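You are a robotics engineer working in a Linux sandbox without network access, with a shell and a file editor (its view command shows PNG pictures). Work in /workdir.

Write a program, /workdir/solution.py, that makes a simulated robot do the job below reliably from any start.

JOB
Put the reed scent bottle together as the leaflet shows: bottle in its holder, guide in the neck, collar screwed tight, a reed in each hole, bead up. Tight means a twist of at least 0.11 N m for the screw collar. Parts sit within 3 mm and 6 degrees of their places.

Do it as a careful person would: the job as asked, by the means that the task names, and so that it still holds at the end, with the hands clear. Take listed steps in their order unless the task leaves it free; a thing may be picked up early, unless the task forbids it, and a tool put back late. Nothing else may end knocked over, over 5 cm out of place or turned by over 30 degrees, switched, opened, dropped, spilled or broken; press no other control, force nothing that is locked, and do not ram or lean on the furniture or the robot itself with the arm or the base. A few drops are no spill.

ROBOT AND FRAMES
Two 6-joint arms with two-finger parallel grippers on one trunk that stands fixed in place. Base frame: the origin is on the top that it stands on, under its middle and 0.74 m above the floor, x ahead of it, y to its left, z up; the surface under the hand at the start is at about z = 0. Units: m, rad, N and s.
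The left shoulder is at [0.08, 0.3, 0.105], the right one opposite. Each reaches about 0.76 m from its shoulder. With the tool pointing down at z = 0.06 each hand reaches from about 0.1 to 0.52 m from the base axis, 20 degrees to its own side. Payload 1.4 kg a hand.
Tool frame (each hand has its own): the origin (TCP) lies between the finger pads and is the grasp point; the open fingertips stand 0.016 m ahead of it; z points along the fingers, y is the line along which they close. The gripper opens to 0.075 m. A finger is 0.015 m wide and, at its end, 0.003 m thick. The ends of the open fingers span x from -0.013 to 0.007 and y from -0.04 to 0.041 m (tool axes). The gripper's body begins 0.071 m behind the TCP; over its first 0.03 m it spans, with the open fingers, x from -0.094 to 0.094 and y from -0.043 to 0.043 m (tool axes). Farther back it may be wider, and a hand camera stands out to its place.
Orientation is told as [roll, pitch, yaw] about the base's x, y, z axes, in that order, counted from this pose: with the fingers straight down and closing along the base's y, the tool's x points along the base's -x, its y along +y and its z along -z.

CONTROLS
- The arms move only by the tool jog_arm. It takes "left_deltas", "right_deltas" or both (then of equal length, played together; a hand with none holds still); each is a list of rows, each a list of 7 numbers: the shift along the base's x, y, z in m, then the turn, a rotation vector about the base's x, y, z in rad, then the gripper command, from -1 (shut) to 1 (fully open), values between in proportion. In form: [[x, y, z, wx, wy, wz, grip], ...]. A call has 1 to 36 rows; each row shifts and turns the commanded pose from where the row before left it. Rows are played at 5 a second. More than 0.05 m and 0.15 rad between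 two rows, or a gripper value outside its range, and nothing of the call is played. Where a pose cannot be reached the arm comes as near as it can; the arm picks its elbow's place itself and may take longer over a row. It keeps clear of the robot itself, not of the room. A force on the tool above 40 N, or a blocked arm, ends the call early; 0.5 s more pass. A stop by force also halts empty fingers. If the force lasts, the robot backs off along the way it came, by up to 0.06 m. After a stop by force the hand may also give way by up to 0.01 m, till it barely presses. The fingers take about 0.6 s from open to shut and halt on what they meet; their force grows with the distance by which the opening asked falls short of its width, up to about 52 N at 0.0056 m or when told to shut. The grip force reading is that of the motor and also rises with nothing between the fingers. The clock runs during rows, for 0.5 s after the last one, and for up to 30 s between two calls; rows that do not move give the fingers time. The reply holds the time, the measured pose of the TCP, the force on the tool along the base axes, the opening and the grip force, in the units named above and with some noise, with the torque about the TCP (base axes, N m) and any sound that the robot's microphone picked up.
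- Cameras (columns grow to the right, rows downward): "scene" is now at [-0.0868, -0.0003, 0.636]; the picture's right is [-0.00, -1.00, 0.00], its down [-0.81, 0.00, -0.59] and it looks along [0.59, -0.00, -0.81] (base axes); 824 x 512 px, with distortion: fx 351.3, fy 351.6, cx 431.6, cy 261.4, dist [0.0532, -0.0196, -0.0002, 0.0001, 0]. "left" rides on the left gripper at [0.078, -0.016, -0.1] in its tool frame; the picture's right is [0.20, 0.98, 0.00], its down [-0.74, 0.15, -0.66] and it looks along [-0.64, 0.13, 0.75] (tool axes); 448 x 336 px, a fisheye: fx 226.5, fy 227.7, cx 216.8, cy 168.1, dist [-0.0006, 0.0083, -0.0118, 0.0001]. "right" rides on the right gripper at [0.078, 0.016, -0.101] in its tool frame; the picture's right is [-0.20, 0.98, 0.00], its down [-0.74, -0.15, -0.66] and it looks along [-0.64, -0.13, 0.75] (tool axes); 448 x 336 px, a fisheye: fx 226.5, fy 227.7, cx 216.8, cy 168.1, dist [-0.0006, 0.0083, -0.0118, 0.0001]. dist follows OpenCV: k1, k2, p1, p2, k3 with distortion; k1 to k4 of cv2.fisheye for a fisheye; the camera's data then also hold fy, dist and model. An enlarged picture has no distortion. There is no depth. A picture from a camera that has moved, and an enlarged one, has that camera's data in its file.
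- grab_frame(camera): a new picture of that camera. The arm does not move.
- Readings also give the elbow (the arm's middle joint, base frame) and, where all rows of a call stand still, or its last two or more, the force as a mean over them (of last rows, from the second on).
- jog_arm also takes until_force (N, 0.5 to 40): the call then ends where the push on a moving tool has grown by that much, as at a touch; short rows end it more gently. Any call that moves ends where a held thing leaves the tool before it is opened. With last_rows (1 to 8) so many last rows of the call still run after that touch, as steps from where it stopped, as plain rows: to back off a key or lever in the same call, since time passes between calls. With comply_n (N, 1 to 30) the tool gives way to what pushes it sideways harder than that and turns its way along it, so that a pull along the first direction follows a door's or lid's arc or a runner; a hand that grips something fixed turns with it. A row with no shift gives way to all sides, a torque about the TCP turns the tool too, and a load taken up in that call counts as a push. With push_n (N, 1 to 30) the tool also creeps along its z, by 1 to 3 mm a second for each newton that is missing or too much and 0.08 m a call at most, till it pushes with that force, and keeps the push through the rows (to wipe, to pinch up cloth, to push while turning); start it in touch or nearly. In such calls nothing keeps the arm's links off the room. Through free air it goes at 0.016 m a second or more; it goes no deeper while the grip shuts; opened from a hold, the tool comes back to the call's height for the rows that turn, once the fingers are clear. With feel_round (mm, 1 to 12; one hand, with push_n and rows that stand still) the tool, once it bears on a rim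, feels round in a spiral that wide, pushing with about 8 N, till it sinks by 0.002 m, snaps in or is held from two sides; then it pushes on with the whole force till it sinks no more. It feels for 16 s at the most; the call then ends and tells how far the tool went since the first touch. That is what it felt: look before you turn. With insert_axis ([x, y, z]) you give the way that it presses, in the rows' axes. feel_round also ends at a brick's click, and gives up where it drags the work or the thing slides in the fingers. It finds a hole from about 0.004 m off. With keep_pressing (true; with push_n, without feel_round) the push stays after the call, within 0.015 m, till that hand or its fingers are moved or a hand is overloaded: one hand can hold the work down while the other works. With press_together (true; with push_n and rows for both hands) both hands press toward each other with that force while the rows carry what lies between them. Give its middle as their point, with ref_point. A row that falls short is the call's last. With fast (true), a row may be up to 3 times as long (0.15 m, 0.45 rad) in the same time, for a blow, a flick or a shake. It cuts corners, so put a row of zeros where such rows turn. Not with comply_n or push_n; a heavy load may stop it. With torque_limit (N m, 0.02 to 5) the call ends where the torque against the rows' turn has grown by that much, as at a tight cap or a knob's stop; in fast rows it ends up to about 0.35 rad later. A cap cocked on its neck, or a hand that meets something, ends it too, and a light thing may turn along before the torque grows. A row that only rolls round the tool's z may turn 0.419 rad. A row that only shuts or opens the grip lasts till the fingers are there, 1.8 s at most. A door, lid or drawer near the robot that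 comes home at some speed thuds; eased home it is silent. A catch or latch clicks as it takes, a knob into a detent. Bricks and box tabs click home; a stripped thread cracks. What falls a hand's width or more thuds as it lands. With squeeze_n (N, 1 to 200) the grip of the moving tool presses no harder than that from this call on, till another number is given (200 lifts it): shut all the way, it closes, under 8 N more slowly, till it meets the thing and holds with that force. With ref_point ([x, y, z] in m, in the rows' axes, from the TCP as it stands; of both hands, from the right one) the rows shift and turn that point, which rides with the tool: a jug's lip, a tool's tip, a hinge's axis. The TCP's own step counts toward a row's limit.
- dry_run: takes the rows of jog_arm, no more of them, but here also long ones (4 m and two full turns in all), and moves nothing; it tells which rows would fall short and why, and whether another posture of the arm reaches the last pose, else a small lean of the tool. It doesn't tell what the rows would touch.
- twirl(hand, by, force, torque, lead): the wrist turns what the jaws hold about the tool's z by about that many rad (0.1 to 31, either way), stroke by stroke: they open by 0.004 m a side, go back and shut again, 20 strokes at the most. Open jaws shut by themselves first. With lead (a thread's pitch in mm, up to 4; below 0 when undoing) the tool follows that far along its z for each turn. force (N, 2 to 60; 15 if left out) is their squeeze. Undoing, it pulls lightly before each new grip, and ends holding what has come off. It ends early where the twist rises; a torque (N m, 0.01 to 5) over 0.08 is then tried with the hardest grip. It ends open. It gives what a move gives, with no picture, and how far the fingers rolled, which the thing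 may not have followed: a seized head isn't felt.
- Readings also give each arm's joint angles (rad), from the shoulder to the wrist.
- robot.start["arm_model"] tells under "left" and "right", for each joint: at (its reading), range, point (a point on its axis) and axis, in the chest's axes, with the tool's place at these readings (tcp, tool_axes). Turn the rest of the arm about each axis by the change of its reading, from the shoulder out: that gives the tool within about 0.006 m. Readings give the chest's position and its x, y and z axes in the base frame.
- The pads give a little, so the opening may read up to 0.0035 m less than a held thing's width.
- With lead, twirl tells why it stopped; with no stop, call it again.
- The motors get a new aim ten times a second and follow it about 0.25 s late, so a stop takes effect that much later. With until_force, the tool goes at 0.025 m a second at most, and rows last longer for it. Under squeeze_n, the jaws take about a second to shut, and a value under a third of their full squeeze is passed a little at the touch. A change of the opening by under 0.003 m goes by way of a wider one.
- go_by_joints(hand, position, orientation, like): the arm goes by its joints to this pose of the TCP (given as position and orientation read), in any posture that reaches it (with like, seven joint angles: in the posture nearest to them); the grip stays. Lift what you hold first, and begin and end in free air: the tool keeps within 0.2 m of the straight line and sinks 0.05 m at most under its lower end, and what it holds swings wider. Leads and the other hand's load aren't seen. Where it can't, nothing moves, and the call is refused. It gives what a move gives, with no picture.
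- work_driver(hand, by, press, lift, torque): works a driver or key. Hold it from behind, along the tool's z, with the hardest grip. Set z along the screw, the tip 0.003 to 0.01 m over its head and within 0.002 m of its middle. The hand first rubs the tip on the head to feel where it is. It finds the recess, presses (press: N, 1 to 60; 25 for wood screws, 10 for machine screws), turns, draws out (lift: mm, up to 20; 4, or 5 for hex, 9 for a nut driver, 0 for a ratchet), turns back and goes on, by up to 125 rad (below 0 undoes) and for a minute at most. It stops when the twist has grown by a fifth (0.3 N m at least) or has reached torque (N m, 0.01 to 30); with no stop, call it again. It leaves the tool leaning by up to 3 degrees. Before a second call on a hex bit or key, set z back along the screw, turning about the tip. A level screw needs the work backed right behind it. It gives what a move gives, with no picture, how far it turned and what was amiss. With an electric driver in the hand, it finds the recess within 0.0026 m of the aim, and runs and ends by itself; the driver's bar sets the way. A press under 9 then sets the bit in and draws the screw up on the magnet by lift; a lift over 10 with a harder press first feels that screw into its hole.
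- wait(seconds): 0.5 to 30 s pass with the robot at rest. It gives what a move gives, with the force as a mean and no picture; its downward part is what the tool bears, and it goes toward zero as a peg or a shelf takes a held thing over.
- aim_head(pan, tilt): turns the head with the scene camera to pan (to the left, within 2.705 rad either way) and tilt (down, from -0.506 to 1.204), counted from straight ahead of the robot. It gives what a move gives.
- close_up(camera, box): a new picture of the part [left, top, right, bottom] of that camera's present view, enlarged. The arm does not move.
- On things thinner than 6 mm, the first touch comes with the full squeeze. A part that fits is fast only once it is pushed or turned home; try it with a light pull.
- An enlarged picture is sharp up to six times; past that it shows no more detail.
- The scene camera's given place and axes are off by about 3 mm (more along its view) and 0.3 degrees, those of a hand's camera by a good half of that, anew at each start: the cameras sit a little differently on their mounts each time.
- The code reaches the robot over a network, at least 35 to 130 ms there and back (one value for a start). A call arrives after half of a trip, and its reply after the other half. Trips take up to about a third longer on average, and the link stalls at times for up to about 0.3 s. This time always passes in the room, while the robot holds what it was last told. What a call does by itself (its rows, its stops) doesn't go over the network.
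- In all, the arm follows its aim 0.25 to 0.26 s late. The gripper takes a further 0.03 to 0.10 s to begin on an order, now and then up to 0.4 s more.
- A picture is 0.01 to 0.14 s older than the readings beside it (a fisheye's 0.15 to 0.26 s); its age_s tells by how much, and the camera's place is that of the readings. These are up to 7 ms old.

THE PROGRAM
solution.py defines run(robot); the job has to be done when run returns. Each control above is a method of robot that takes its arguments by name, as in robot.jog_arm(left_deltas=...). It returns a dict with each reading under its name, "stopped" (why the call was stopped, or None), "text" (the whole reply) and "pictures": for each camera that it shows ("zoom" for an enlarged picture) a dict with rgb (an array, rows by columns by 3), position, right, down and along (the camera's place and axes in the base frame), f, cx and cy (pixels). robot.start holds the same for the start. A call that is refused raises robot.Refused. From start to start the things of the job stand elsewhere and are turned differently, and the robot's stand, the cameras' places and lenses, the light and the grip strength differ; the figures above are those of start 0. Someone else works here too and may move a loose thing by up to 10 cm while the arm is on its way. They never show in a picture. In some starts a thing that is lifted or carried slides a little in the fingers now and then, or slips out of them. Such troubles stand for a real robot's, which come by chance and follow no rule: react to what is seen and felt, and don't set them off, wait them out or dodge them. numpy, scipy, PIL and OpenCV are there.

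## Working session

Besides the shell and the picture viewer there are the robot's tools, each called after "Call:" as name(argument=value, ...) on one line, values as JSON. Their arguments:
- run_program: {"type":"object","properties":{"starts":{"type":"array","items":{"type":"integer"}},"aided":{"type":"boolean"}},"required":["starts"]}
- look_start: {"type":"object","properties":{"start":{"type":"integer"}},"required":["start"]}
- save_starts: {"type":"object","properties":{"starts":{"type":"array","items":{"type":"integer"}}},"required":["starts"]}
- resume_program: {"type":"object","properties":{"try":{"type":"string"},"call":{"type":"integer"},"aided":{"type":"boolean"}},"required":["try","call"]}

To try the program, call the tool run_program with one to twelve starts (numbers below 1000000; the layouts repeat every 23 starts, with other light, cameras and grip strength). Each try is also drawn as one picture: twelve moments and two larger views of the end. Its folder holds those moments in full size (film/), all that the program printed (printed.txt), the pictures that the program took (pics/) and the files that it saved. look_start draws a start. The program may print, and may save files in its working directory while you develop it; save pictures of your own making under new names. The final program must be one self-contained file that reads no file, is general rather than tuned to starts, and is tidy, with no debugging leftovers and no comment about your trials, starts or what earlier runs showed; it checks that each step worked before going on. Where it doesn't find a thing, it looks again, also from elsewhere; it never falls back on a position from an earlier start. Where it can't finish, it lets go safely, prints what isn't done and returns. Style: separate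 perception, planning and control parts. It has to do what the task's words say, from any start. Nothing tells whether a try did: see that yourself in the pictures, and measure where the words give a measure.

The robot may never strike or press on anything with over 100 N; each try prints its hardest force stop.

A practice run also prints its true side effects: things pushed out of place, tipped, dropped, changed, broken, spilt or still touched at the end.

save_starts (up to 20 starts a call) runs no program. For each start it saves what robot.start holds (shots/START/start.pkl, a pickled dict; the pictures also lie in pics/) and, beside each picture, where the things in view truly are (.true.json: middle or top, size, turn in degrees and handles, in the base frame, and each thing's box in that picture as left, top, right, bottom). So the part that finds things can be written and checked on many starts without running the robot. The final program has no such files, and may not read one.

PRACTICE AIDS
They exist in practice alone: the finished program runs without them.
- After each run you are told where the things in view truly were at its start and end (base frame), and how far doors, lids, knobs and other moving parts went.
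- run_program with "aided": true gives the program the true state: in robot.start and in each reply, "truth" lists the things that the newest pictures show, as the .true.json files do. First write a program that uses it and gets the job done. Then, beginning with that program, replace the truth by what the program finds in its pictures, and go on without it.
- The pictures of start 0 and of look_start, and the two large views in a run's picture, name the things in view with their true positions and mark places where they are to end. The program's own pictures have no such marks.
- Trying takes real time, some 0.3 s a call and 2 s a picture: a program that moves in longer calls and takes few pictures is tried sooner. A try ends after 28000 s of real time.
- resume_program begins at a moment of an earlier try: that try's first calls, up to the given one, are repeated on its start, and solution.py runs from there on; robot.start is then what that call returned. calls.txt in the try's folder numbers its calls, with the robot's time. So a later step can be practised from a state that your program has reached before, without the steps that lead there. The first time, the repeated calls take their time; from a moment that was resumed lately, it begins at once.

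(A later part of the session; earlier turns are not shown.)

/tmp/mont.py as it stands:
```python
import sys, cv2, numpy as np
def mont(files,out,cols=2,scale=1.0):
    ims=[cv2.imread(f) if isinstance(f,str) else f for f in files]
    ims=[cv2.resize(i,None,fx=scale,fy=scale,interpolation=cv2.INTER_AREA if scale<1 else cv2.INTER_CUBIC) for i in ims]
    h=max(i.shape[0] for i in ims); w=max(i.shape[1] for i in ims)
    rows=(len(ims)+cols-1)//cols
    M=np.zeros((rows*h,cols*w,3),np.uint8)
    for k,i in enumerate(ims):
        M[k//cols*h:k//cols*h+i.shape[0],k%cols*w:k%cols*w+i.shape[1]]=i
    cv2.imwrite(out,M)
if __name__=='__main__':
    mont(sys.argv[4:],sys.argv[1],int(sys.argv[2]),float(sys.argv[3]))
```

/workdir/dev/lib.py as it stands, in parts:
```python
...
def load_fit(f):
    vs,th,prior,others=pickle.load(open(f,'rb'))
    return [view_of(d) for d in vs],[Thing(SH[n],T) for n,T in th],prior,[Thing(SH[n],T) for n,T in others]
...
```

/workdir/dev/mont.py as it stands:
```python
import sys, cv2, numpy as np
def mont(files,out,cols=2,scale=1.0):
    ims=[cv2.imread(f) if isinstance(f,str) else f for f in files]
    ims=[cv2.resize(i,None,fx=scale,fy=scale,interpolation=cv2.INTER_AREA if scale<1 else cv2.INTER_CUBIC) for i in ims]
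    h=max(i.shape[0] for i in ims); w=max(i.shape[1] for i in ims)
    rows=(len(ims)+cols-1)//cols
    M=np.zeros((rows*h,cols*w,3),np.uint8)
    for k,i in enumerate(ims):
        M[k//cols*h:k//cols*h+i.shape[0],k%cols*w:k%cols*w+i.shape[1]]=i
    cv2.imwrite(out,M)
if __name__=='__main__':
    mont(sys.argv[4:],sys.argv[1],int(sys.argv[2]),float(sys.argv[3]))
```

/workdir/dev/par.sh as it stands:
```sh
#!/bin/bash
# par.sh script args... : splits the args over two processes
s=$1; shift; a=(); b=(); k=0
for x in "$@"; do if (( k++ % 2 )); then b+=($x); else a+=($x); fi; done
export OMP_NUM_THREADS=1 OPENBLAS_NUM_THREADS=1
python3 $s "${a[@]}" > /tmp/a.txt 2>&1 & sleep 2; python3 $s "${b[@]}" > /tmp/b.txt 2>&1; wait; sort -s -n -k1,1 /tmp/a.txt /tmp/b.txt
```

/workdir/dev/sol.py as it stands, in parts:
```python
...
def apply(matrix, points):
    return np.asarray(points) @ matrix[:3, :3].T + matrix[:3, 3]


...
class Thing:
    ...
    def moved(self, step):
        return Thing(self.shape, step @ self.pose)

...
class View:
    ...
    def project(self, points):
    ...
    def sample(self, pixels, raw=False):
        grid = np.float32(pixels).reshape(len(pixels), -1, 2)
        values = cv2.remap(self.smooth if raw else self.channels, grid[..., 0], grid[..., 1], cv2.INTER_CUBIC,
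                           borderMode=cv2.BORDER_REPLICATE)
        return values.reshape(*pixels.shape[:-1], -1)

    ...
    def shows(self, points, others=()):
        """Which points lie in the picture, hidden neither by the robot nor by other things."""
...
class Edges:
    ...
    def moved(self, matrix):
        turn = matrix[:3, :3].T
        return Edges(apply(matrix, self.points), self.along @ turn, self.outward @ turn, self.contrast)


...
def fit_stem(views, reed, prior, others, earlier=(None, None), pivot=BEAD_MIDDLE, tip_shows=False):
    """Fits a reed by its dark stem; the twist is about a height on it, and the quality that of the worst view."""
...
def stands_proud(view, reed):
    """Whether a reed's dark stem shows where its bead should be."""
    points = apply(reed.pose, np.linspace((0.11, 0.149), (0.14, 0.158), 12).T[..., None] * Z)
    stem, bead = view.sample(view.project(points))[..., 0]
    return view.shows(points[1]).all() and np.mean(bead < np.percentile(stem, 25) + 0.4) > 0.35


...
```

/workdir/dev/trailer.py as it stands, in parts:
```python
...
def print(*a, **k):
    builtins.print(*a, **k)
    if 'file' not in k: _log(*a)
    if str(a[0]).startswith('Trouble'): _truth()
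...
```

Call:
run_program(starts=[92,93,94,95,96,97,98,99,100,101,102,103], aided=true)

```text
start 92: the program ran to its end; ended at 646 s after 315 calls; force stops 0; side effects: none; picture: runs/026_start92/film.png
truly, at the start (base frame, m): diffuser bottle middle [0.229, 0.178, 0.044], turned -113.0 degrees; reed guide middle [0.339, 0.388, 0.011], turned 103.0 degrees; diffuser reed middle [0.319, -0.163, 0.089], turned -80.0 degrees; diffuser reed middle [0.325, -0.196, 0.089], turned -80.0 degrees; diffuser reed middle [0.331, -0.23, 0.089], turned -80.0 degrees; diffuser reed middle [0.336, -0.263, 0.089], turned -80.0 degrees; diffuser reed middle [0.342, -0.297, 0.089], turned -80.0 degrees; screw collar middle [0.292, 0.271, 0.01], turned 110.0 degrees; reed rack middle [0.332, -0.229, 0.022], turned -80.0 degrees; leaflet middle [0.591, 0.157, 0.133], turned -77.0 degrees; bottle holder middle [0.35, 0.02, 0.016], turned -90.0 degrees
truly, at the end (base frame, m): diffuser bottle middle [0.35, 0.02, 0.056], turned -92.0 degrees; reed guide middle [0.35, 0.02, 0.102], turned 37.0 degrees; diffuser reed middle [0.354, 0.03, 0.098], turned -56.0 degrees; diffuser reed middle [0.361, 0.02, 0.099], turned -55.0 degrees; diffuser reed middle [0.342, 0.027, 0.099], turned -50.0 degrees; diffuser reed middle [0.342, 0.014, 0.099], turned -40.0 degrees; diffuser reed middle [0.354, 0.01, 0.099], turned -31.0 degrees; screw collar middle [0.35, 0.02, 0.098], turned 70.0 degrees; reed rack middle [0.332, -0.229, 0.022], turned -80.0 degrees
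Done: the reed scent bottle is put together.

start 93: the program ran to its end; ended at 672 s after 317 calls; force stops 0; side effects: none; picture: runs/026_start93/film.png
truly, at the start (base frame, m): diffuser bottle middle [0.231, 0.047, 0.044], turned -166.0 degrees; reed guide middle [0.144, -0.116, 0.011], turned 161.0 degrees; diffuser reed middle [0.213, -0.319, 0.089], turned -55.0 degrees; diffuser reed middle [0.233, -0.347, 0.089], turned -55.0 degrees; diffuser reed middle [0.252, -0.375, 0.089], turned -55.0 degrees; diffuser reed middle [0.272, -0.403, 0.089], turned -55.0 degrees; diffuser reed middle [0.291, -0.431, 0.089], turned -55.0 degrees; screw collar middle [0.24, 0.18, 0.01], turned 15.0 degrees; reed rack middle [0.253, -0.373, 0.022], turned -55.0 degrees; leaflet middle [0.516, -0.096, 0.133], turned -81.0 degrees
truly, at the end (base frame, m): diffuser bottle middle [0.299, -0.18, 0.056], turned 87.0 degrees; reed guide middle [0.3, -0.18, 0.102], turned 115.0 degrees; diffuser reed middle [0.309, -0.179, 0.099], turned 7.0 degrees; diffuser reed middle [0.301, -0.17, 0.099], turned 14.0 degrees; diffuser reed middle [0.304, -0.19, 0.099], turned 20.0 degrees; diffuser reed middle [0.292, -0.187, 0.099], turned 25.0 degrees; diffuser reed middle [0.29, -0.175, 0.099], turned 2.0 degrees; screw collar middle [0.299, -0.18, 0.098], turned -31.0 degrees; reed rack middle [0.253, -0.373, 0.022], turned -55.0 degrees
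Done: the reed scent bottle is put together.

start 94: the program ran to its end; ended at 646 s after 335 calls; force stops 0; side effects: none; picture: runs/026_start94/film.png
truly, at the start (base frame, m): diffuser bottle middle [0.084, -0.116, 0.044], turned -43.0 degrees; reed guide middle [0.25, 0.068, 0.011], turned 178.0 degrees; diffuser reed middle [0.328, -0.302, 0.089], turned -88.0 degrees; diffuser reed middle [0.332, -0.337, 0.089], turned -54.0 degrees; diffuser reed middle [0.33, -0.37, 0.089], turned -88.0 degrees; diffuser reed middle [0.331, -0.404, 0.089], turned -88.0 degrees; diffuser reed middle [0.332, -0.438, 0.089], turned -88.0 degrees; screw collar middle [0.179, 0.137, 0.01], turned 29.0 degrees; reed rack middle [0.332, -0.369, 0.022], turned -88.0 degrees; leaflet middle [0.497, -0.175, 0.133], turned -89.0 degrees; bottle holder middle [0.2, -0.18, 0.016], turned -90.0 degrees
truly, at the end (base frame, m): diffuser bottle middle [0.2, -0.18, 0.056], turned -91.0 degrees; reed guide middle [0.2, -0.18, 0.102], turned 145.0 degrees; diffuser reed middle [0.189, -0.18, 0.099], turned -48.0 degrees; diffuser reed middle [0.197, -0.19, 0.099], turned -7.0 degrees; diffuser reed middle [0.197, -0.17, 0.098], turned -40.0 degrees; diffuser reed middle [0.209, -0.186, 0.099], turned 16.0 degrees; diffuser reed middle [0.209, -0.174, 0.099], turned -9.0 degrees; screw collar middle [0.2, -0.18, 0.098], turned -7.0 degrees; reed rack middle [0.332, -0.369, 0.022], turned -88.0 degrees
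Trouble: missed once
Done: the reed scent bottle is put together.

start 95: the simulator could not run this start; take another

start 96: the simulator could not run this start; take another

start 97: the program ran to its end; ended at 609 s after 301 calls; force stops 0; side effects: none; picture: runs/026_start97/film.png
truly, at the start (base frame, m): diffuser bottle middle [0.263, 0.083, 0.044], turned -85.0 degrees; reed guide middle [0.359, -0.024, 0.011], turned 50.0 degrees; diffuser reed middle [0.341, -0.311, 0.089], turned -97.0 degrees; diffuser reed middle [0.336, -0.345, 0.089], turned -97.0 degrees; diffuser reed middle [0.332, -0.378, 0.089], turned -97.0 degrees; diffuser reed middle [0.328, -0.412, 0.089], turned -97.0 degrees; diffuser reed middle [0.324, -0.446, 0.089], turned -97.0 degrees; screw collar middle [0.035, -0.134, 0.01], turned -171.0 degrees; reed rack middle [0.334, -0.378, 0.022], turned -97.0 degrees
truly, at the end (base frame, m): diffuser bottle middle [0.3, -0.18, 0.056], turned 178.0 degrees; reed guide middle [0.3, -0.18, 0.102], turned 39.0 degrees; diffuser reed middle [0.304, -0.19, 0.099], turned -77.0 degrees; diffuser reed middle [0.311, -0.179, 0.099], turned -62.0 degrees; diffuser reed middle [0.292, -0.186, 0.099], turned -52.0 degrees; diffuser reed middle [0.303, -0.169, 0.099], turned -48.0 degrees; diffuser reed middle [0.292, -0.174, 0.098], turned -40.0 degrees; screw collar middle [0.3, -0.18, 0.098], turned -155.0 degrees; reed rack middle [0.334, -0.378, 0.022], turned -97.0 degrees; leaflet middle [0.518, -0.246, 0.133], turned -88.0 degrees; bottle holder middle [0.3, -0.18, 0.016], turned -90.0 degrees
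Done: the reed scent bottle is put together.

start 98: the program ran to its end; ended at 710 s after 342 calls; force stops 0; side effects: none; picture: runs/026_start98/film.png
truly, at the start (base frame, m): diffuser bottle middle [0.363, 0.27, 0.044], turned -159.0 degrees; reed guide middle [0.205, -0.091, 0.011], turned -79.0 degrees; diffuser reed middle [0.389, -0.194, 0.089], turned -119.0 degrees; diffuser reed middle [0.372, -0.224, 0.089], turned -119.0 degrees; diffuser reed middle [0.355, -0.253, 0.089], turned -120.0 degrees; diffuser reed middle [0.34, -0.281, 0.088], turned -142.0 degrees; diffuser reed middle [0.326, -0.314, 0.089], turned -119.0 degrees; screw collar middle [0.473, 0.006, 0.01], turned -35.0 degrees; reed rack middle [0.357, -0.254, 0.022], turned -120.0 degrees; bottle holder middle [0.35, -0.08, 0.016], turned -90.0 degrees; leaflet middle [0.631, -0.056, 0.133], turned -86.0 degrees
truly, at the end (base frame, m): diffuser bottle middle [0.35, -0.08, 0.056], turned 88.0 degrees; reed guide middle [0.35, -0.08, 0.102], turned -107.0 degrees; diffuser reed middle [0.359, -0.08, 0.099], turned -141.0 degrees; diffuser reed middle [0.341, -0.087, 0.099], turned -136.0 degrees; diffuser reed middle [0.341, -0.074, 0.099], turned -91.0 degrees; diffuser reed middle [0.353, -0.07, 0.098], turned -164.0 degrees; diffuser reed middle [0.353, -0.09, 0.099], turned -78.0 degrees; screw collar middle [0.35, -0.08, 0.098], turned -24.0 degrees; reed rack middle [0.356, -0.254, 0.022], turned -119.0 degrees
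Trouble: the bottle has slipped out of the fingers.
Done: the reed scent bottle is put together.

start 99: the program ran to its end; ended at 654 s after 331 calls; force stops 0; side effects: none; picture: runs/026_start99/film.png
truly, at the start (base frame, m): diffuser bottle middle [0.161, -0.237, 0.044], turned 109.0 degrees; reed guide middle [0.249, -0.048, 0.011], turned 60.0 degrees; diffuser reed middle [0.358, -0.336, 0.089], turned -55.0 degrees; diffuser reed middle [0.377, -0.364, 0.089], turned -55.0 degrees; diffuser reed middle [0.396, -0.392, 0.089], turned -55.0 degrees; diffuser reed middle [0.416, -0.42, 0.089], turned -55.0 degrees; diffuser reed middle [0.435, -0.448, 0.089], turned -55.0 degrees; screw collar middle [0.289, 0.138, 0.01], turned -20.0 degrees; reed rack middle [0.397, -0.39, 0.022], turned -55.0 degrees; bottle holder middle [0.35, -0.18, 0.016], turned -90.0 degrees
truly, at the end (base frame, m): diffuser bottle middle [0.35, -0.18, 0.056], turned 88.0 degrees; reed guide middle [0.35, -0.18, 0.102], turned 31.0 degrees; diffuser reed middle [0.352, -0.191, 0.099], turned 16.0 degrees; diffuser reed middle [0.361, -0.181, 0.099], turned 23.0 degrees; diffuser reed middle [0.342, -0.185, 0.099], turned 25.0 degrees; diffuser reed middle [0.354, -0.171, 0.099], turned 13.0 degrees; diffuser reed middle [0.342, -0.173, 0.098], turned -14.0 degrees; screw collar middle [0.35, -0.18, 0.098], turned -61.0 degrees; reed rack middle [0.397, -0.391, 0.022], turned -55.0 degrees
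Trouble: the left camera does not show the bottle where it was.
Done: the reed scent bottle is put together.

start 100: the program ran to its end; ended at 667 s after 333 calls; force stops 0; side effects: none; picture: runs/026_start100/film.png
truly, at the start (base frame, m): diffuser bottle middle [0.201, -0.2, 0.044], turned -12.0 degrees; reed guide middle [0.283, 0.093, 0.011], turned -124.0 degrees; diffuser reed middle [0.382, -0.236, 0.089], turned -86.0 degrees; diffuser reed middle [0.384, -0.273, 0.089], turned -82.0 degrees; diffuser reed middle [0.389, -0.306, 0.089], turned -82.0 degrees; diffuser reed middle [0.393, -0.34, 0.089], turned -83.0 degrees; diffuser reed middle [0.398, -0.373, 0.089], turned -82.0 degrees; screw collar middle [0.39, 0.111, 0.01], turned 149.0 degrees; reed rack middle [0.391, -0.306, 0.022], turned -82.0 degrees; bottle holder middle [0.35, -0.13, 0.016], turned -90.0 degrees
truly, at the end (base frame, m): diffuser bottle middle [0.35, -0.13, 0.056], turned -1.0 degrees; reed guide middle [0.351, -0.13, 0.102], turned -159.0 degrees; diffuser reed middle [0.357, -0.138, 0.099], turned -59.0 degrees; diffuser reed middle [0.361, -0.127, 0.099], turned -56.0 degrees; diffuser reed middle [0.35, -0.12, 0.099], turned -50.0 degrees; diffuser reed middle [0.34, -0.127, 0.099], turned -60.0 degrees; diffuser reed middle [0.344, -0.139, 0.099], turned -53.0 degrees; screw collar middle [0.35, -0.13, 0.098], turned 126.0 degrees; reed rack middle [0.391, -0.306, 0.022], turned -82.0 degrees
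Done: the reed scent bottle is put together.

start 101: the program ran to its end; ended at 635 s after 316 calls; force stops 0; side effects: none; picture: runs/026_start101/film.png
truly, at the start (base frame, m): diffuser bottle middle [0.211, 0.35, 0.044], turned 8.0 degrees; reed guide middle [0.168, -0.023, 0.011], turned -3.0 degrees; diffuser reed middle [0.321, -0.067, 0.089], turned -119.0 degrees; diffuser reed middle [0.304, -0.097, 0.089], turned -119.0 degrees; diffuser reed middle [0.288, -0.126, 0.089], turned -119.0 degrees; diffuser reed middle [0.271, -0.156, 0.089], turned -119.0 degrees; diffuser reed middle [0.254, -0.186, 0.089], turned -119.0 degrees; screw collar middle [0.171, 0.164, 0.01], turned 146.0 degrees; reed rack middle [0.289, -0.127, 0.022], turned -119.0 degrees; bottle holder middle [0.3, 0.07, 0.016], turned -90.0 degrees; leaflet middle [0.504, 0.009, 0.133], turned -92.0 degrees
truly, at the end (base frame, m): diffuser bottle middle [0.3, 0.07, 0.056], turned 178.0 degrees; reed guide middle [0.3, 0.071, 0.102], turned 23.0 degrees; diffuser reed middle [0.293, 0.078, 0.099], turned -105.0 degrees; diffuser reed middle [0.29, 0.067, 0.099], turned -115.0 degrees; diffuser reed middle [0.305, 0.08, 0.099], turned -112.0 degrees; diffuser reed middle [0.301, 0.06, 0.099], turned -125.0 degrees; diffuser reed middle [0.31, 0.068, 0.099], turned -120.0 degrees; screw collar middle [0.3, 0.07, 0.098], turned 135.0 degrees
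Done: the reed scent bottle is put together.

start 102: the program ran to its end; ended at 786 s after 369 calls; force stops 0; side effects: none; picture: runs/026_start102/film.png
truly, at the start (base frame, m): diffuser bottle middle [0.23, 0.114, 0.044], turned 131.0 degrees; reed guide middle [0.363, -0.123, 0.011], turned 19.0 degrees; diffuser reed middle [0.215, -0.381, 0.089], turned -102.0 degrees; diffuser reed middle [0.207, -0.414, 0.089], turned -102.0 degrees; diffuser reed middle [0.2, -0.447, 0.089], turned -102.0 degrees; diffuser reed middle [0.193, -0.48, 0.089], turned -102.0 degrees; diffuser reed middle [0.186, -0.514, 0.089], turned -102.0 degrees; screw collar middle [0.199, -0.119, 0.01], turned -21.0 degrees; bottle holder middle [0.3, -0.23, 0.016], turned -90.0 degrees; leaflet middle [0.556, -0.347, 0.133], turned -89.0 degrees; reed rack middle [0.202, -0.447, 0.022], turned -102.0 degrees
truly, at the end (base frame, m): diffuser bottle middle [0.3, -0.23, 0.056], turned 88.0 degrees; reed guide middle [0.301, -0.23, 0.102], turned 3.0 degrees; diffuser reed middle [0.29, -0.231, 0.099], turned -60.0 degrees; diffuser reed middle [0.309, -0.236, 0.099], turned -51.0 degrees; diffuser reed middle [0.309, -0.223, 0.099], turned -12.0 degrees; diffuser reed middle [0.297, -0.22, 0.099], turned 8.0 degrees; diffuser reed middle [0.298, -0.24, 0.099], turned 15.0 degrees; screw collar middle [0.3, -0.23, 0.098], turned -26.0 degrees; reed rack middle [0.202, -0.447, 0.022], turned -102.0 degrees; bottle holder middle [0.3, -0.23, 0.016], turned -90.0 degrees; leaflet middle [0.556, -0.347, 0.133], turned -89.0 degrees
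Trouble: the right camera does not show the collar where it was.
Done: the reed scent bottle is put together.

start 103: the program ran to its end; ended at 726 s after 351 calls; force stops 0; side effects: none; picture: runs/026_start103/film.png
truly, at the start (base frame, m): diffuser bottle middle [0.28, -0.034, 0.044], turned 47.0 degrees; reed guide middle [0.374, -0.094, 0.011], turned 83.0 degrees; diffuser reed middle [0.303, -0.344, 0.089], turned -109.0 degrees; diffuser reed middle [0.292, -0.376, 0.089], turned -109.0 degrees; diffuser reed middle [0.281, -0.408, 0.089], turned -109.0 degrees; diffuser reed middle [0.27, -0.44, 0.089], turned -109.0 degrees; diffuser reed middle [0.259, -0.473, 0.089], turned -109.0 degrees; screw collar middle [0.177, -0.132, 0.01], turned -169.0 degrees; reed rack middle [0.282, -0.408, 0.022], turned -109.0 degrees; bottle holder middle [0.35, -0.23, 0.016], turned -90.0 degrees
truly, at the end (base frame, m): diffuser bottle middle [0.35, -0.23, 0.056], turned -2.0 degrees; reed guide middle [0.35, -0.23, 0.102], turned 61.0 degrees; diffuser reed middle [0.358, -0.238, 0.099], turned -86.0 degrees; diffuser reed middle [0.34, -0.229, 0.099], turned -76.0 degrees; diffuser reed middle [0.345, -0.24, 0.099], turned -68.0 degrees; diffuser reed middle [0.349, -0.219, 0.099], turned -60.0 degrees; diffuser reed middle [0.359, -0.226, 0.099], turned -55.0 degrees; screw collar middle [0.35, -0.23, 0.098], turned 132.0 degrees; reed rack middle [0.282, -0.408, 0.022], turned -109.0 degrees; bottle holder middle [0.35, -0.23, 0.016], turned -91.0 degrees
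Trouble: the bottle has slipped out of the fingers.
Trouble: proud
Trouble: proud
Trouble: proud
Done: the reed scent bottle is put together.
Not sure: one reed was not seen to go all the way down.
```

```bash
cd /workdir; for s in 98 103; do echo == $s; grep -n -B6 -A12 "slipped" runs/026_start$s/log.txt | cut -c1-330; done; grep -n -B8 -A6 "proud" runs/026_start103/log.txt | cut -c1-420
```

```text
== 98
30-[34 76s]   line_up 2 calls [ 1.2  0.   1.1  0.9 -4.1  2.1] -> [ 0.4 -0.2  0.4 -3.8  1.8 -3.7]
31-[35 78s]   grip width 49.6 force 44.2
32-[37 81s]   fit 017_bottle_fitted q 0.88 n 71 [-0.4  0.3  0.   0.2 -0.6 -4.8] sd [0.1 0.1 0.1 2.8 4.4 4.8]
33-[37 81s]   fit 018_bottle_fitted q 0.92 n 76 [-0.4  0.3  0.   1.8 -4.1 -5.5] sd [0.2 0.1 0.1 3.7 6.9 4.8]
34-[37 81s] put left bottle 
35-[38 84s] jog_arm STOPPED stopped in row 11 (left hand): the held thing left the tool; the commanded pose is now the measured one []
36:[38 84s] Trouble: the bottle has slipped out of the fingers.
37-[38 84s]    truth bottle [0.402, 0.224, 0.044] -173.0 0; guide [0.205, -0.091, 0.011] -79.0 0; reed [0.389, -0.194, 0.089] -119.0 2; reed [0.372, -0.224, 0.089] -119.0 2; reed [0.355, -0.253, 0.089] -120.0 2; reed [0.34, -0.281, 0.088] -142.0 3; reed [0.326, -0.314, 0.089] -119.0 2; collar [0.473, 0.006, 0.01] -35.0 0; holder
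38-[38 84s] CHECKPOINT rec1
39-[38 84s] recover
40-[41 89s] park left
41-[42 94s] park right
42-[43 94s]   fit 019_holder_holder_is_near q 0.99 n 111 [ 0.1  0.1 -0.1 -3.5  0.3 -0.2] sd [0.3 0.1 0.4 2.7 1.7 1.7]
43-[44 94s]   fit 020_bottle_height_in_place q 0.11 n 7 [-0.1  0.5 -5.9 -0.5 -3.   6.2] sd [ 0.5  0.2  0.6  7.  14.   8.7]
44-[45 94s]   fit 021_guide_fit_any_yaw q 0.04 n 8 [ 0.   0.2 -1.4 -3.9  1.2 -6.6] sd [ 0.5  0.2  0.7 14.  19.2 16.2]
45-[45 94s]   fit 022_guide_fit_any_yaw q 0.03 n 7 [-0.1 -0.5 -0.3  5.6 -0.2  6.3] sd [ 0.5  0.2  0.7 13.  19.7 15.2]
46-[46 94s]   fit 023_collar_height_in_place q 0.02 n 3 [-0.  -0.1  0.9 -1.4  1.3  0.2] sd [ 0.5  0.2  0.7 13.2 19.2 30. ]
47-[48 94s]   fit 024_rack_fit_any_yaw q 0.84 n 76 [   0.2   -0.2    0.    -0.6   -0.8 -130.8] sd [0.2 0.2 0.3 1.9 1.7 2.1]
48-[48 94s]   fit 025_rack_fit_any_yaw q 0.84 n 76 [ 0.2 -0.2  0.  -0.6 -0.8  0.1] sd [0.2 0.2 0.3 1.9 1.7 2.1]
== 103
41-[31 90s]   fit 024_holder_register q 1.00 n 105 [  2.9   3.4   1.2   7.1 -21.   -9.7] sd [0.1 0.1 0.2 2.5 5.1 1.9]
42-[31 90s] pick right bottle  
43-[34 95s]   fit 025_bottle_register q 0.73 n 78 [ -2.    9.7   1.4  15.2 -15.6 -44.5] sd [0.1 0.1 0.3 2.8 2.5 4.9]
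44-[36 98s]   fit 026_bottle_register q 0.75 n 86 [-1.6  0.6  0.6  4.1 -3.3 -1. ] sd [0.1 0.1 0.2 2.5 2.4 4.1]
45-[42 107s]   line_up 5 calls [-0.2  0.  -1.   2.8 -0.7 -0.7] -> [-0.3 -1.  -0.5 -5.1 -0.2 -3.4]
46-[43 109s]   grip width 49.5 force 44.0
47:[44 112s] Trouble: the bottle has slipped out of the fingers.
48-[44 112s]    truth bottle [0.274, -0.034, 0.045] 46.0 1; guide [0.374, -0.094, 0.011] 83.0 0; reed [0.303, -0.344, 0.089] -109.0 1; reed [0.292, -0.376, 0.089] -109.0 1; reed [0.281, -0.408, 0.089] -109.0 1; reed [0.27, -0.44, 0.089] -109.0 1; reed [0.259, -0.473, 0.089] -109.0 1; collar [0.177, -0.132, 0.01] -169.0 0; holder
49-[44 112s] CHECKPOINT rec1
50-[44 112s] recover
51-[44 112s] park left
52-[46 115s] park right
53-[49 124s]   fit 027_holder_holder_is_near q 1.00 n 126 [ 0.   0.1  0.  -1.8  6.6 -0. ] sd [0.3 0.1 0.4 1.9 1.6 1.4]
54-[50 124s]   fit 028_bottle_height_in_place q 0.08 n 6 [-0.3 -0.2 -5.2 11.7 -9.5  8.1] sd [ 0.4  0.3  0.6 10.5 13.4 15.8]
55-[51 124s]   fit 029_guide_fit_any_yaw q 0.03 n 7 [ 0.   0.1 -0.7 -3.8  2.1 -0.2] sd [ 0.4  0.3  0.6 15.5 19.4 18.5]
56-[51 124s]   fit 030_guide_fit_any_yaw q 0.05 n 10 [ 0.1  0.2  0.5 -3.2  3.7 -2. ] sd [ 0.5  0.3  0.6 16.4 19.4 17.9]
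57-[52 124s]   fit 031_collar_height_in_place q 0.03 n 5 [ 0.  -0.   1.7 -1.8  1.4  0. ] sd [ 0.4  0.3  0.7 16.  19.6 30. ]
58-[54 124s]   fit 032_rack_fit_any_yaw q 0.98 n 80 [   0.1    0.5   -0.1   -0.     1.  -132.3] sd [0.2 0.2 0.3 1.8 1.6 1.9]
59-[54 124s]   fit 033_rack_fit_any_yaw q 0.98 n 80 [ 0.1  0.5 -0.1 -0.1  1.  -1.5] sd [0.2 0.2 0.3 1.8 1.6 1.9]
327-[274 582s]   guide q 0.96 [ 0.5  0.4 -0.  -0.1  0.1 -2.7]
328-[274 582s]   stem 151_stem_measure_reed_over q 0.85 n 71 [ 0.1 -0.1 -0.   1.4 -2.3 -0. ] sd [0.2 0.3 0.2 3.  2.6 1. ] tip [ 0.5  0.1 -0. ]
329-[274 582s]   in hole [ 0.2 -0.  10.5] lean 0.038
330-[277 591s] settle_reed right  
331-[279 591s]   guide q 0.95 [-0.1  0.  -0.   0.   0.3 15.1]
332-[279 591s]   guide q 0.98 [ 0.6  0.5  0.  -0.1  0.1  2.2]
333-[279 591s]   stem 152_stem_look_at_hole q 0.70 n 21 [-0.  -0.   0.  -6.9  3.8  0. ] sd [ 0.5  0.3  0.1 17.1 23.   1. ] tip [-0.4 -0.7  0. ]
334-[279 591s]   stem 153_stem_look_at_hole q 1.00 n 30 [-0.1  0.   0.  -1.3 -1.4  0. ] sd [ 0.2  0.3  0.1 15.5  9.6  1. ] tip [ 0.  -0.1  0. ]
335:[279 591s] Trouble: proud
336-[279 591s]    truth bottle [0.35, -0.23, 0.056] -2.0 0; guide [0.35, -0.23, 0.102] 64.0 0; reed [0.358, -0.238, 0.099] -86.0 0; reed [0.34, -0.229, 0.099] -76.0 0; reed [0.345, -0.239, 0.099] -68.0 0; reed [0.27, -0.44, 0.089] -109.0 1; reed [0.259, -0.473, 0.089] -109.0 1; collar [0.35, -0.23, 0.098] 132.0 0; holder [0.35, -0.23, 0.016] -91.0 0; rack [0.282, -0.408, 0.022] -109.0 0; leaflet [0.616, -0.182, 0.133
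337-[285 602s]   guide q 0.95 [ 0.   0.  -0.   0.   0.3  0.7]
338-[285 602s]   guide q 0.99 [ 0.6  0.4  0.1 -0.1  0.1  0.6]
339-[285 602s]   stem 154_stem_look_at_hole q 0.70 n 21 [ 0.   0.   0.  -6.2  3.4  0. ] sd [ 0.5  0.3  0.1 17.1 23.   1. ] tip [-0.3 -0.6  0. ]
340-[285 602s]   stem 155_stem_look_at_hole q 1.00 n 30 [-0.1  0.   0.  -1.3 -1.4  0. ] sd [ 0.2  0.3  0.1 15.5  9.6  1. ] tip [ 0.  -0.1  0. ]
341:[285 602s] Trouble: proud
342-[285 602s]    truth bottle [0.35, -0.23, 0.056] -2.0 0; guide [0.35, -0.23, 0.102] 64.0 0; reed [0.358, -0.238, 0.099] -86.0 0; reed [0.34, -0.229, 0.099] -76.0 0; reed [0.345, -0.239, 0.099] -68.0 0; reed [0.27, -0.44, 0.089] -109.0 1; reed [0.259, -0.473, 0.089] -109.0 1; collar [0.35, -0.23, 0.098] 132.0 0; holder [0.35, -0.23, 0.016] -91.0 0; rack [0.282, -0.408, 0.022] -109.0 0; leaflet [0.616, -0.182, 0.133
343-[291 610s]   guide q 0.95 [ 0.  -0.  -0.   0.   0.3 -0.2]
344-[291 610s]   guide q 0.97 [ 0.5  0.4  0.1 -0.1  0.1  1.1]
345-[291 610s]   stem 156_stem_look_at_hole q 0.70 n 21 [ 0.   0.   0.  -6.2  3.4  0. ] sd [ 0.5  0.3  0.1 17.1 23.   1. ] tip [-0.3 -0.6  0. ]
346-[291 610s]   stem 157_stem_look_at_hole q 1.00 n 30 [-0.1  0.   0.  -1.3 -1.4  0. ] sd [ 0.2  0.3  0.1 15.5  9.6  1. ] tip [ 0.  -0.1  0. ]
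347:[291 610s] Trouble: proud
348-[291 610s]    truth bottle [0.35, -0.23, 0.056] -2.0 0; guide [0.35, -0.23, 0.102] 64.0 0; reed [0.358, -0.238, 0.099] -86.0 0; reed [0.34, -0.229, 0.099] -76.0 0; reed [0.345, -0.239, 0.099] -68.0 0; reed [0.27, -0.44, 0.089] -109.0 1; reed [0.259, -0.473, 0.089] -109.0 1; collar [0.35, -0.23, 0.098] 132.0 0; holder [0.35, -0.23, 0.016] -91.0 0; rack [0.282, -0.408, 0.022] -109.0 0; leaflet [0.616, -0.182, 0.133
349-[295 620s] take_reed
350-[295 620s] reed right 0.9 -0.6135339534568389 [ 268.3 -446.7    7.7]
351-[295 620s] calibrate right
352-[295 620s] calibrate right 
353-[298 626s]   stem 158_stem_look_at_reed q 1.00 n 39 [ 0.4  0.4  0.   0.1 -0.1  0. ] sd [ 2.3  2.   1.  14.2 15.7 20. ] tip [0.4 0.5 0. ]
```

```bash
cd /workdir/runs/026_start103/dbg; python3 /workdir/dev/mont.py /tmp/m.png 2 1.5 152_stem_look_at_hole_0.jpg 153_stem_look_at_hole_0.jpg; cd /workdir/dev; python3 - <<'E'
from lib import *
for n in (152,153):
    vs,th,prior,others=load_fit(f'/workdir/runs/026_start103/dbg/{n}_stem_look_at_hole.pkl')
    v,reed=vs[0],th[0]
    points = apply(reed.pose, np.linspace((0.11, 0.149), (0.14, 0.158), 12).T[..., None] * Z)
    stem, bead = v.sample(v.project(points))[..., 0]
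    print(stem,bead,v.shows(points[1]).all(),stands_proud(v,reed))
E
```

```text
[-1.17 -1.15 -1.19 -1.13 -1.21 -1.21 -0.03 -0.   -0.   -0.02  0.16  0.19] [-1.1  -1.1  -1.17 -1.22 -0.89 -0.6  -0.57 -0.57 -0.12  0.02  0.07  0.12] True True
[-1.02 -1.03 -1.01 -1.01 -1.02 -1.02 -1.02 -1.01 -0.97 -1.01 -1.03 -1.06] [0.03 0.13 0.14 0.13 0.13 0.11 0.12 0.12 0.1  0.1  0.1  0.1 ] True False
```

View /tmp/m.png

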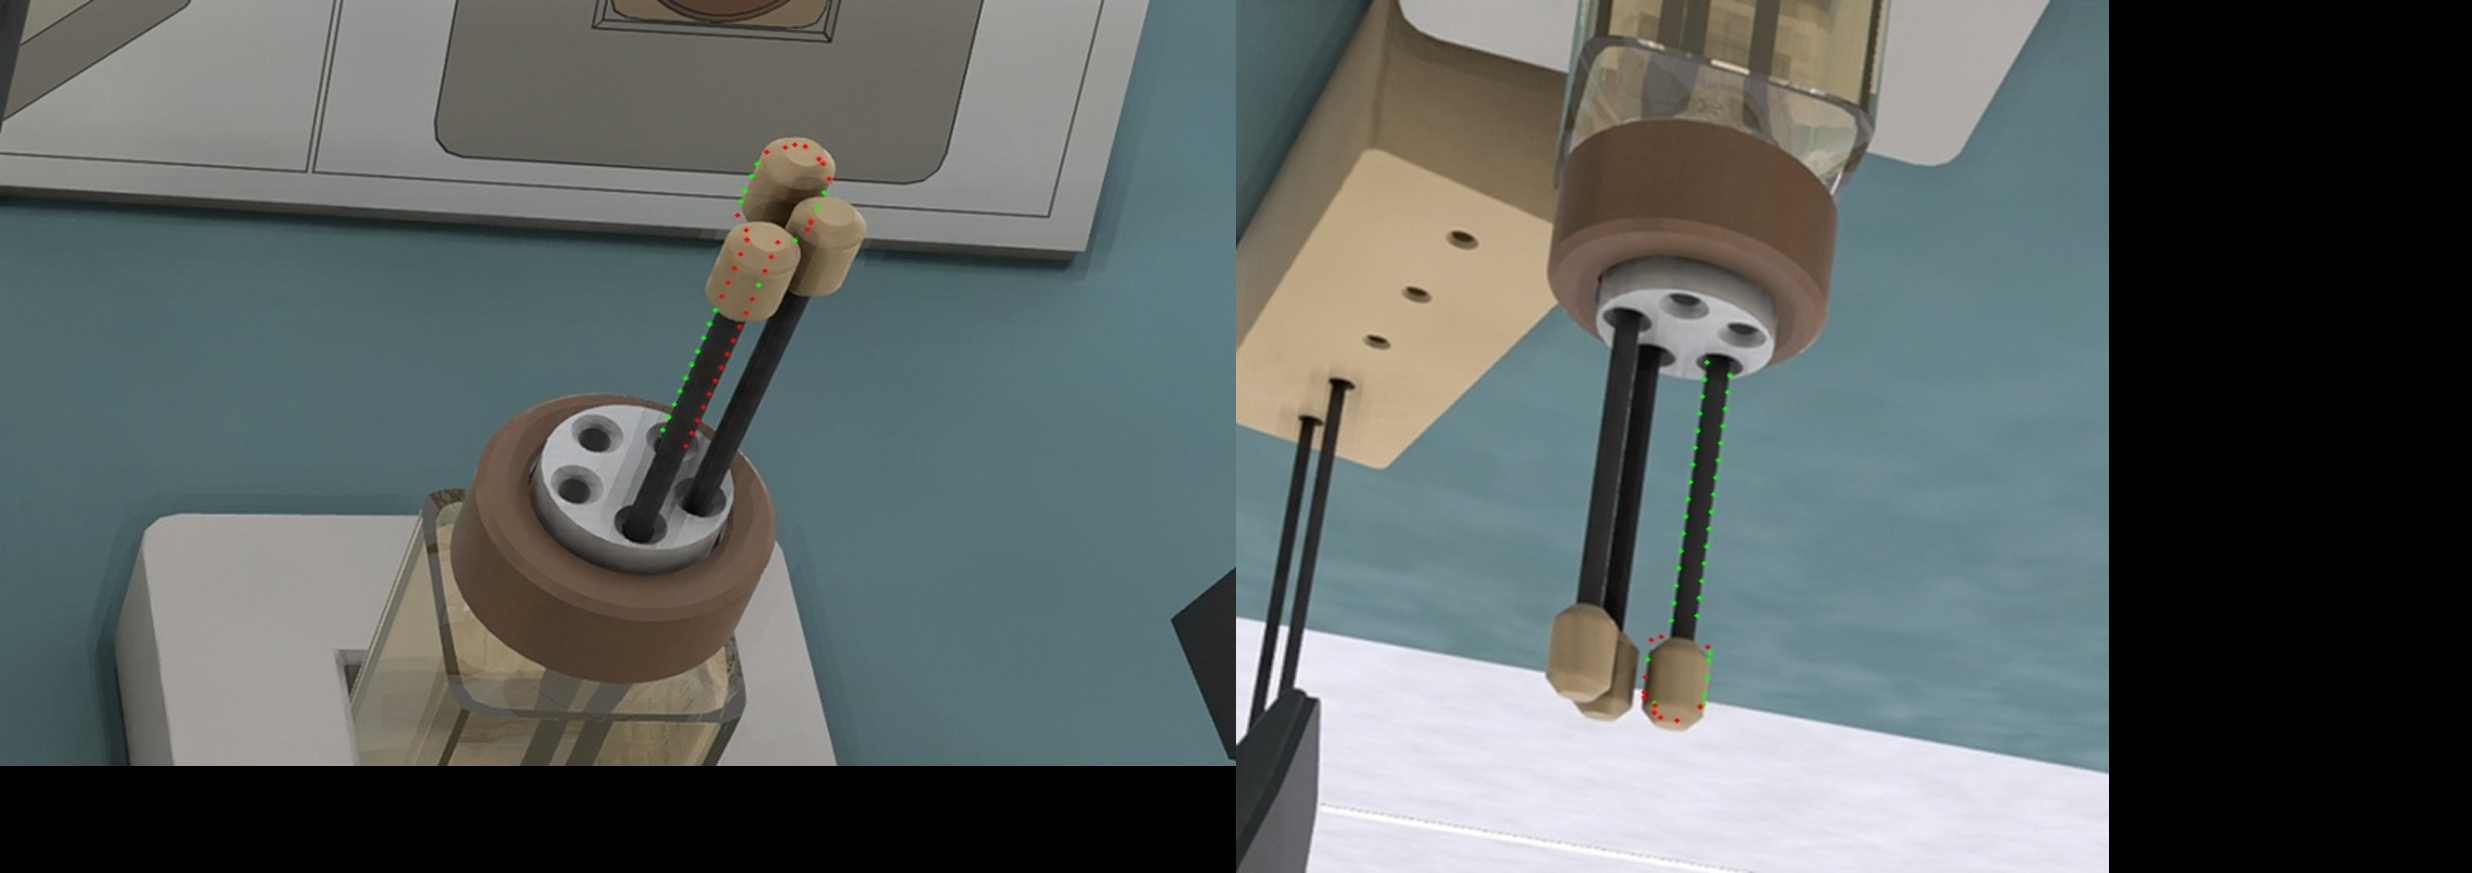

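```bash
cd /workdir/dev; cat > t42.py <<'E'
from lib import *
for s in sys.argv[1:]:
  for d in sorted(glob.glob('/workdir/runs/'+s)):
    for f in sorted(glob.glob(d+'/dbg/*stem_look_at_hole.pkl')):
        vs,th,prior,others=load_fit(f); v,reed=vs[0],th[0]
        fit=fit_stem(vs,reed,prior,others,pivot=0.0948)
        if fit.quality<.6: continue
        reed.pose=fit.moved(reed.pose)
        points = apply(reed.pose, np.linspace((0.11, 0.149), (0.14, 0.158), 12).T[..., None] * Z)
        stem, bead = v.sample(v.project(points))
        dark=stem[:,0]<=np.percentile(stem[:,0],25)
        ref=stem[dark].mean(0); low=bead[:,0]<ref[0]+.4
        if low.any(): print(d[-12:],f.split('/')[-1][:3],'stem',ref[:3],'dark bead pts',low.sum(),(bead[low,1]+bead[low,2]-ref[1]-ref[2]).round(2))
E
timeout 550 ./par.sh t42.py '026_start10*' '026_start9*' '023_start*' '021_start*'
```

```text
/023_start46 167 stem [-0.97  0.33  0.07] dark bead pts 3 [0.7  0.59 0.63]
/023_start57 159 stem [-1.31  0.28  0.05] dark bead pts 1 [0.62]
/026_start92 107 stem [-1.09  0.31  0.04] dark bead pts 4 [0.75 0.63 0.66 0.64]
026_start103 152 stem [-1.2   0.33  0.06] dark bead pts 8 [0.64 0.62 0.72 0.74 0.7  0.71 0.7  0.73]
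026_start103 154 stem [-1.19  0.31  0.06] dark bead pts 8 [0.64 0.69 0.75 0.7  0.66 0.67 0.71 0.75]
026_start103 156 stem [-1.21  0.35  0.03] dark bead pts 8 [0.67 0.73 0.71 0.72 0.69 0.71 0.69 0.72]
026_start103 170 stem [-1.32  0.32  0.05] dark bead pts 1 [0.87]
```

```bash
cd /workdir; grep -n -B12 -A14 "missed once" runs/026_start94/log.txt | grep -v "guide q" | cut -c1-200; grep -n -B3 -A1 "Trouble" runs/026_start99/log.txt runs/026_start102/log.txt | cut -c1-520
```

```text
257-[244 481s]   stem 111_stem_measure_reed_over q 0.96 n 55 [ 0.2 -0.7 -0.   2.8 -1.3  0. ] sd [0.3 0.2 0.2 2.8 3.5 1. ] tip [ 0.4 -0.3  0. ]
258-[246 485s]   line_up 2 calls [ -0.2  -2.5   0.   -1.  -12.3  -7.3] -> [ 0.7  0.4  0.  -3.7  0.3 -8.4]
261-[248 485s]   stem 112_stem_measure_reed_over q 1.00 n 55 [-0.2  0.5  0.  -1.5  1.4  0. ] sd [0.3 0.2 0.2 2.8 3.5 1. ] tip [-0.4  0.3 -0. ]
262-[248 485s]   line_up 0 calls [ 0.9  0.2  0.  -2.2 -1.1 -8.4] -> [ 0.9  0.2  0.  -2.2 -1.1 -8.4]
265-[251 489s]   stem 113_stem_measure_reed_over q 0.94 n 76 [  0.3   0.7  -0.  -10.  -13.3   0. ] sd [0.2 0.2 0.2 2.2 2.6 1. ] tip [ 2.3 -0.8  0. ]
266-[251 489s]   in hole [2.4 0.5 7.6] lean 0.050
267:[251 489s] Trouble: missed once
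268-[251 489s]    truth bottle [0.2, -0.18, 0.056] -91.0 0; guide [0.2, -0.18, 0.102] 156.0 0; reed [0.191, -0.183, 0.099] -49.0 2; reed [0.2, -0.191, 0.099] -7.0 2; reed [0.199, -0.169, 0.184] -35.0 
271-[255 494s]   stem 114_stem_measure_reed_over q 1.00 n 84 [-0.2 -0.6  0.  -1.6 -0.4  0. ] sd [0.2 0.2 0.2 2.1 2.3 1. ] tip [-0.1 -0.8  0. ]
272-[258 499s]   line_up 3 calls [ -1.7   1.4   0.   41.3 -44.9  -5.5] -> [  0.6  -0.1   0.    6.7  -9.3 -14.4]
275-[260 499s]   stem 115_stem_measure_reed_over q 0.87 n 48 [-0.4 -0.3 -0.   8.1  7.   0. ] sd [0.3 0.2 0.2 3.  4.1 1. ] tip [-1.4  0.9  0. ]
276-[261 502s]   line_up 1 calls [  2.1  -1.    0.   -1.4 -16.3 -14.4] -> [ -0.1   0.4   0.    5.5 -10.7 -23.3]
279-[263 502s]   stem 116_stem_measure_reed_over q 0.93 n 54 [ 0.2  0.6  0.  -3.9  1.5 -0. ] sd [0.2 0.2 0.2 2.6 3.2 1. ] tip [-0.  0. -0.]
280-[263 502s]   line_up 0 calls [ -0.1   0.3   0.    9.3 -12.1 -23.4] -> [ -0.1   0.3   0.    9.3 -12.1 -23.4]
runs/026_start99/log.txt-26-[26 54s]   fit 014_holder_register q 1.00 n 104 [-2.9 -1.1 -0.3 -3.1 18.1 -8.8] sd [0.1 0.1 0.2 3.1 1.6 2.1]
runs/026_start99/log.txt-27-[26 54s] pick left bottle  
runs/026_start99/log.txt-28-[29 58s]   fit 015_bottle_register q 0.12 n 8 [ -29.8   14.2  -10.6   39.4   20.9 -185. ] sd [ 0.3  0.7  0.4 10.4  9.5  8.9]
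runs/026_start99/log.txt:29:[29 58s] Trouble: the left camera does not show the bottle where it was.
runs/026_start99/log.txt-30-[29 58s]    truth bottle [0.133, -0.247, 0.05] 99.0 26; guide [0.249, -0.048, 0.011] 60.0 0; reed [0.358, -0.336, 0.089] -55.0 1; reed [0.377, -0.364, 0.089] -55.0 1; reed [0.396, -0.392, 0.089] -55.0 1; reed [0.416, -0.42, 0.089] -55.0 1; reed [0.435, -0.448, 0.089] -55.0 1; collar [0.289, 0.138, 0.01] -20.0 0; holder [0.35, -0.18, 0.016] -90.0 0; rack [0.397, -0.39, 0.022] -55.0 0; leaflet [0.611, -0.181, 0.133] -84.0 0;
--
runs/026_start102/log.txt-105-[100 212s] calibrate right
runs/026_start102/log.txt-106-[100 212s] pick right collar  
runs/026_start102/log.txt-107-[103 223s]   fit 063_collar_register q 0.00 n 0 [ 0.  0.  0.  0. -0. -0.] sd [ 4.8  5.   1.6  9.5  9.  80.5]
runs/026_start102/log.txt:108:[103 223s] Trouble: the right camera does not show the collar where it was.
runs/026_start102/log.txt-109-[103 223s]    truth bottle [0.3, -0.23, 0.056] 90.0 0; guide [0.3, -0.231, 0.102] 5.0 0; reed [0.215, -0.381, 0.089] -102.0 1; reed [0.207, -0.414, 0.089] -102.0 1; reed [0.2, -0.447, 0.089] -102.0 1; collar [0.141, -0.191, 0.01] -17.0 0; holder [0.3, -0.23, 0.016] -90.0 0; rack [0.202, -0.447, 0.022] -102.0 0; leaflet [0.556, -0.347, 0.133] -89.0 0;
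```

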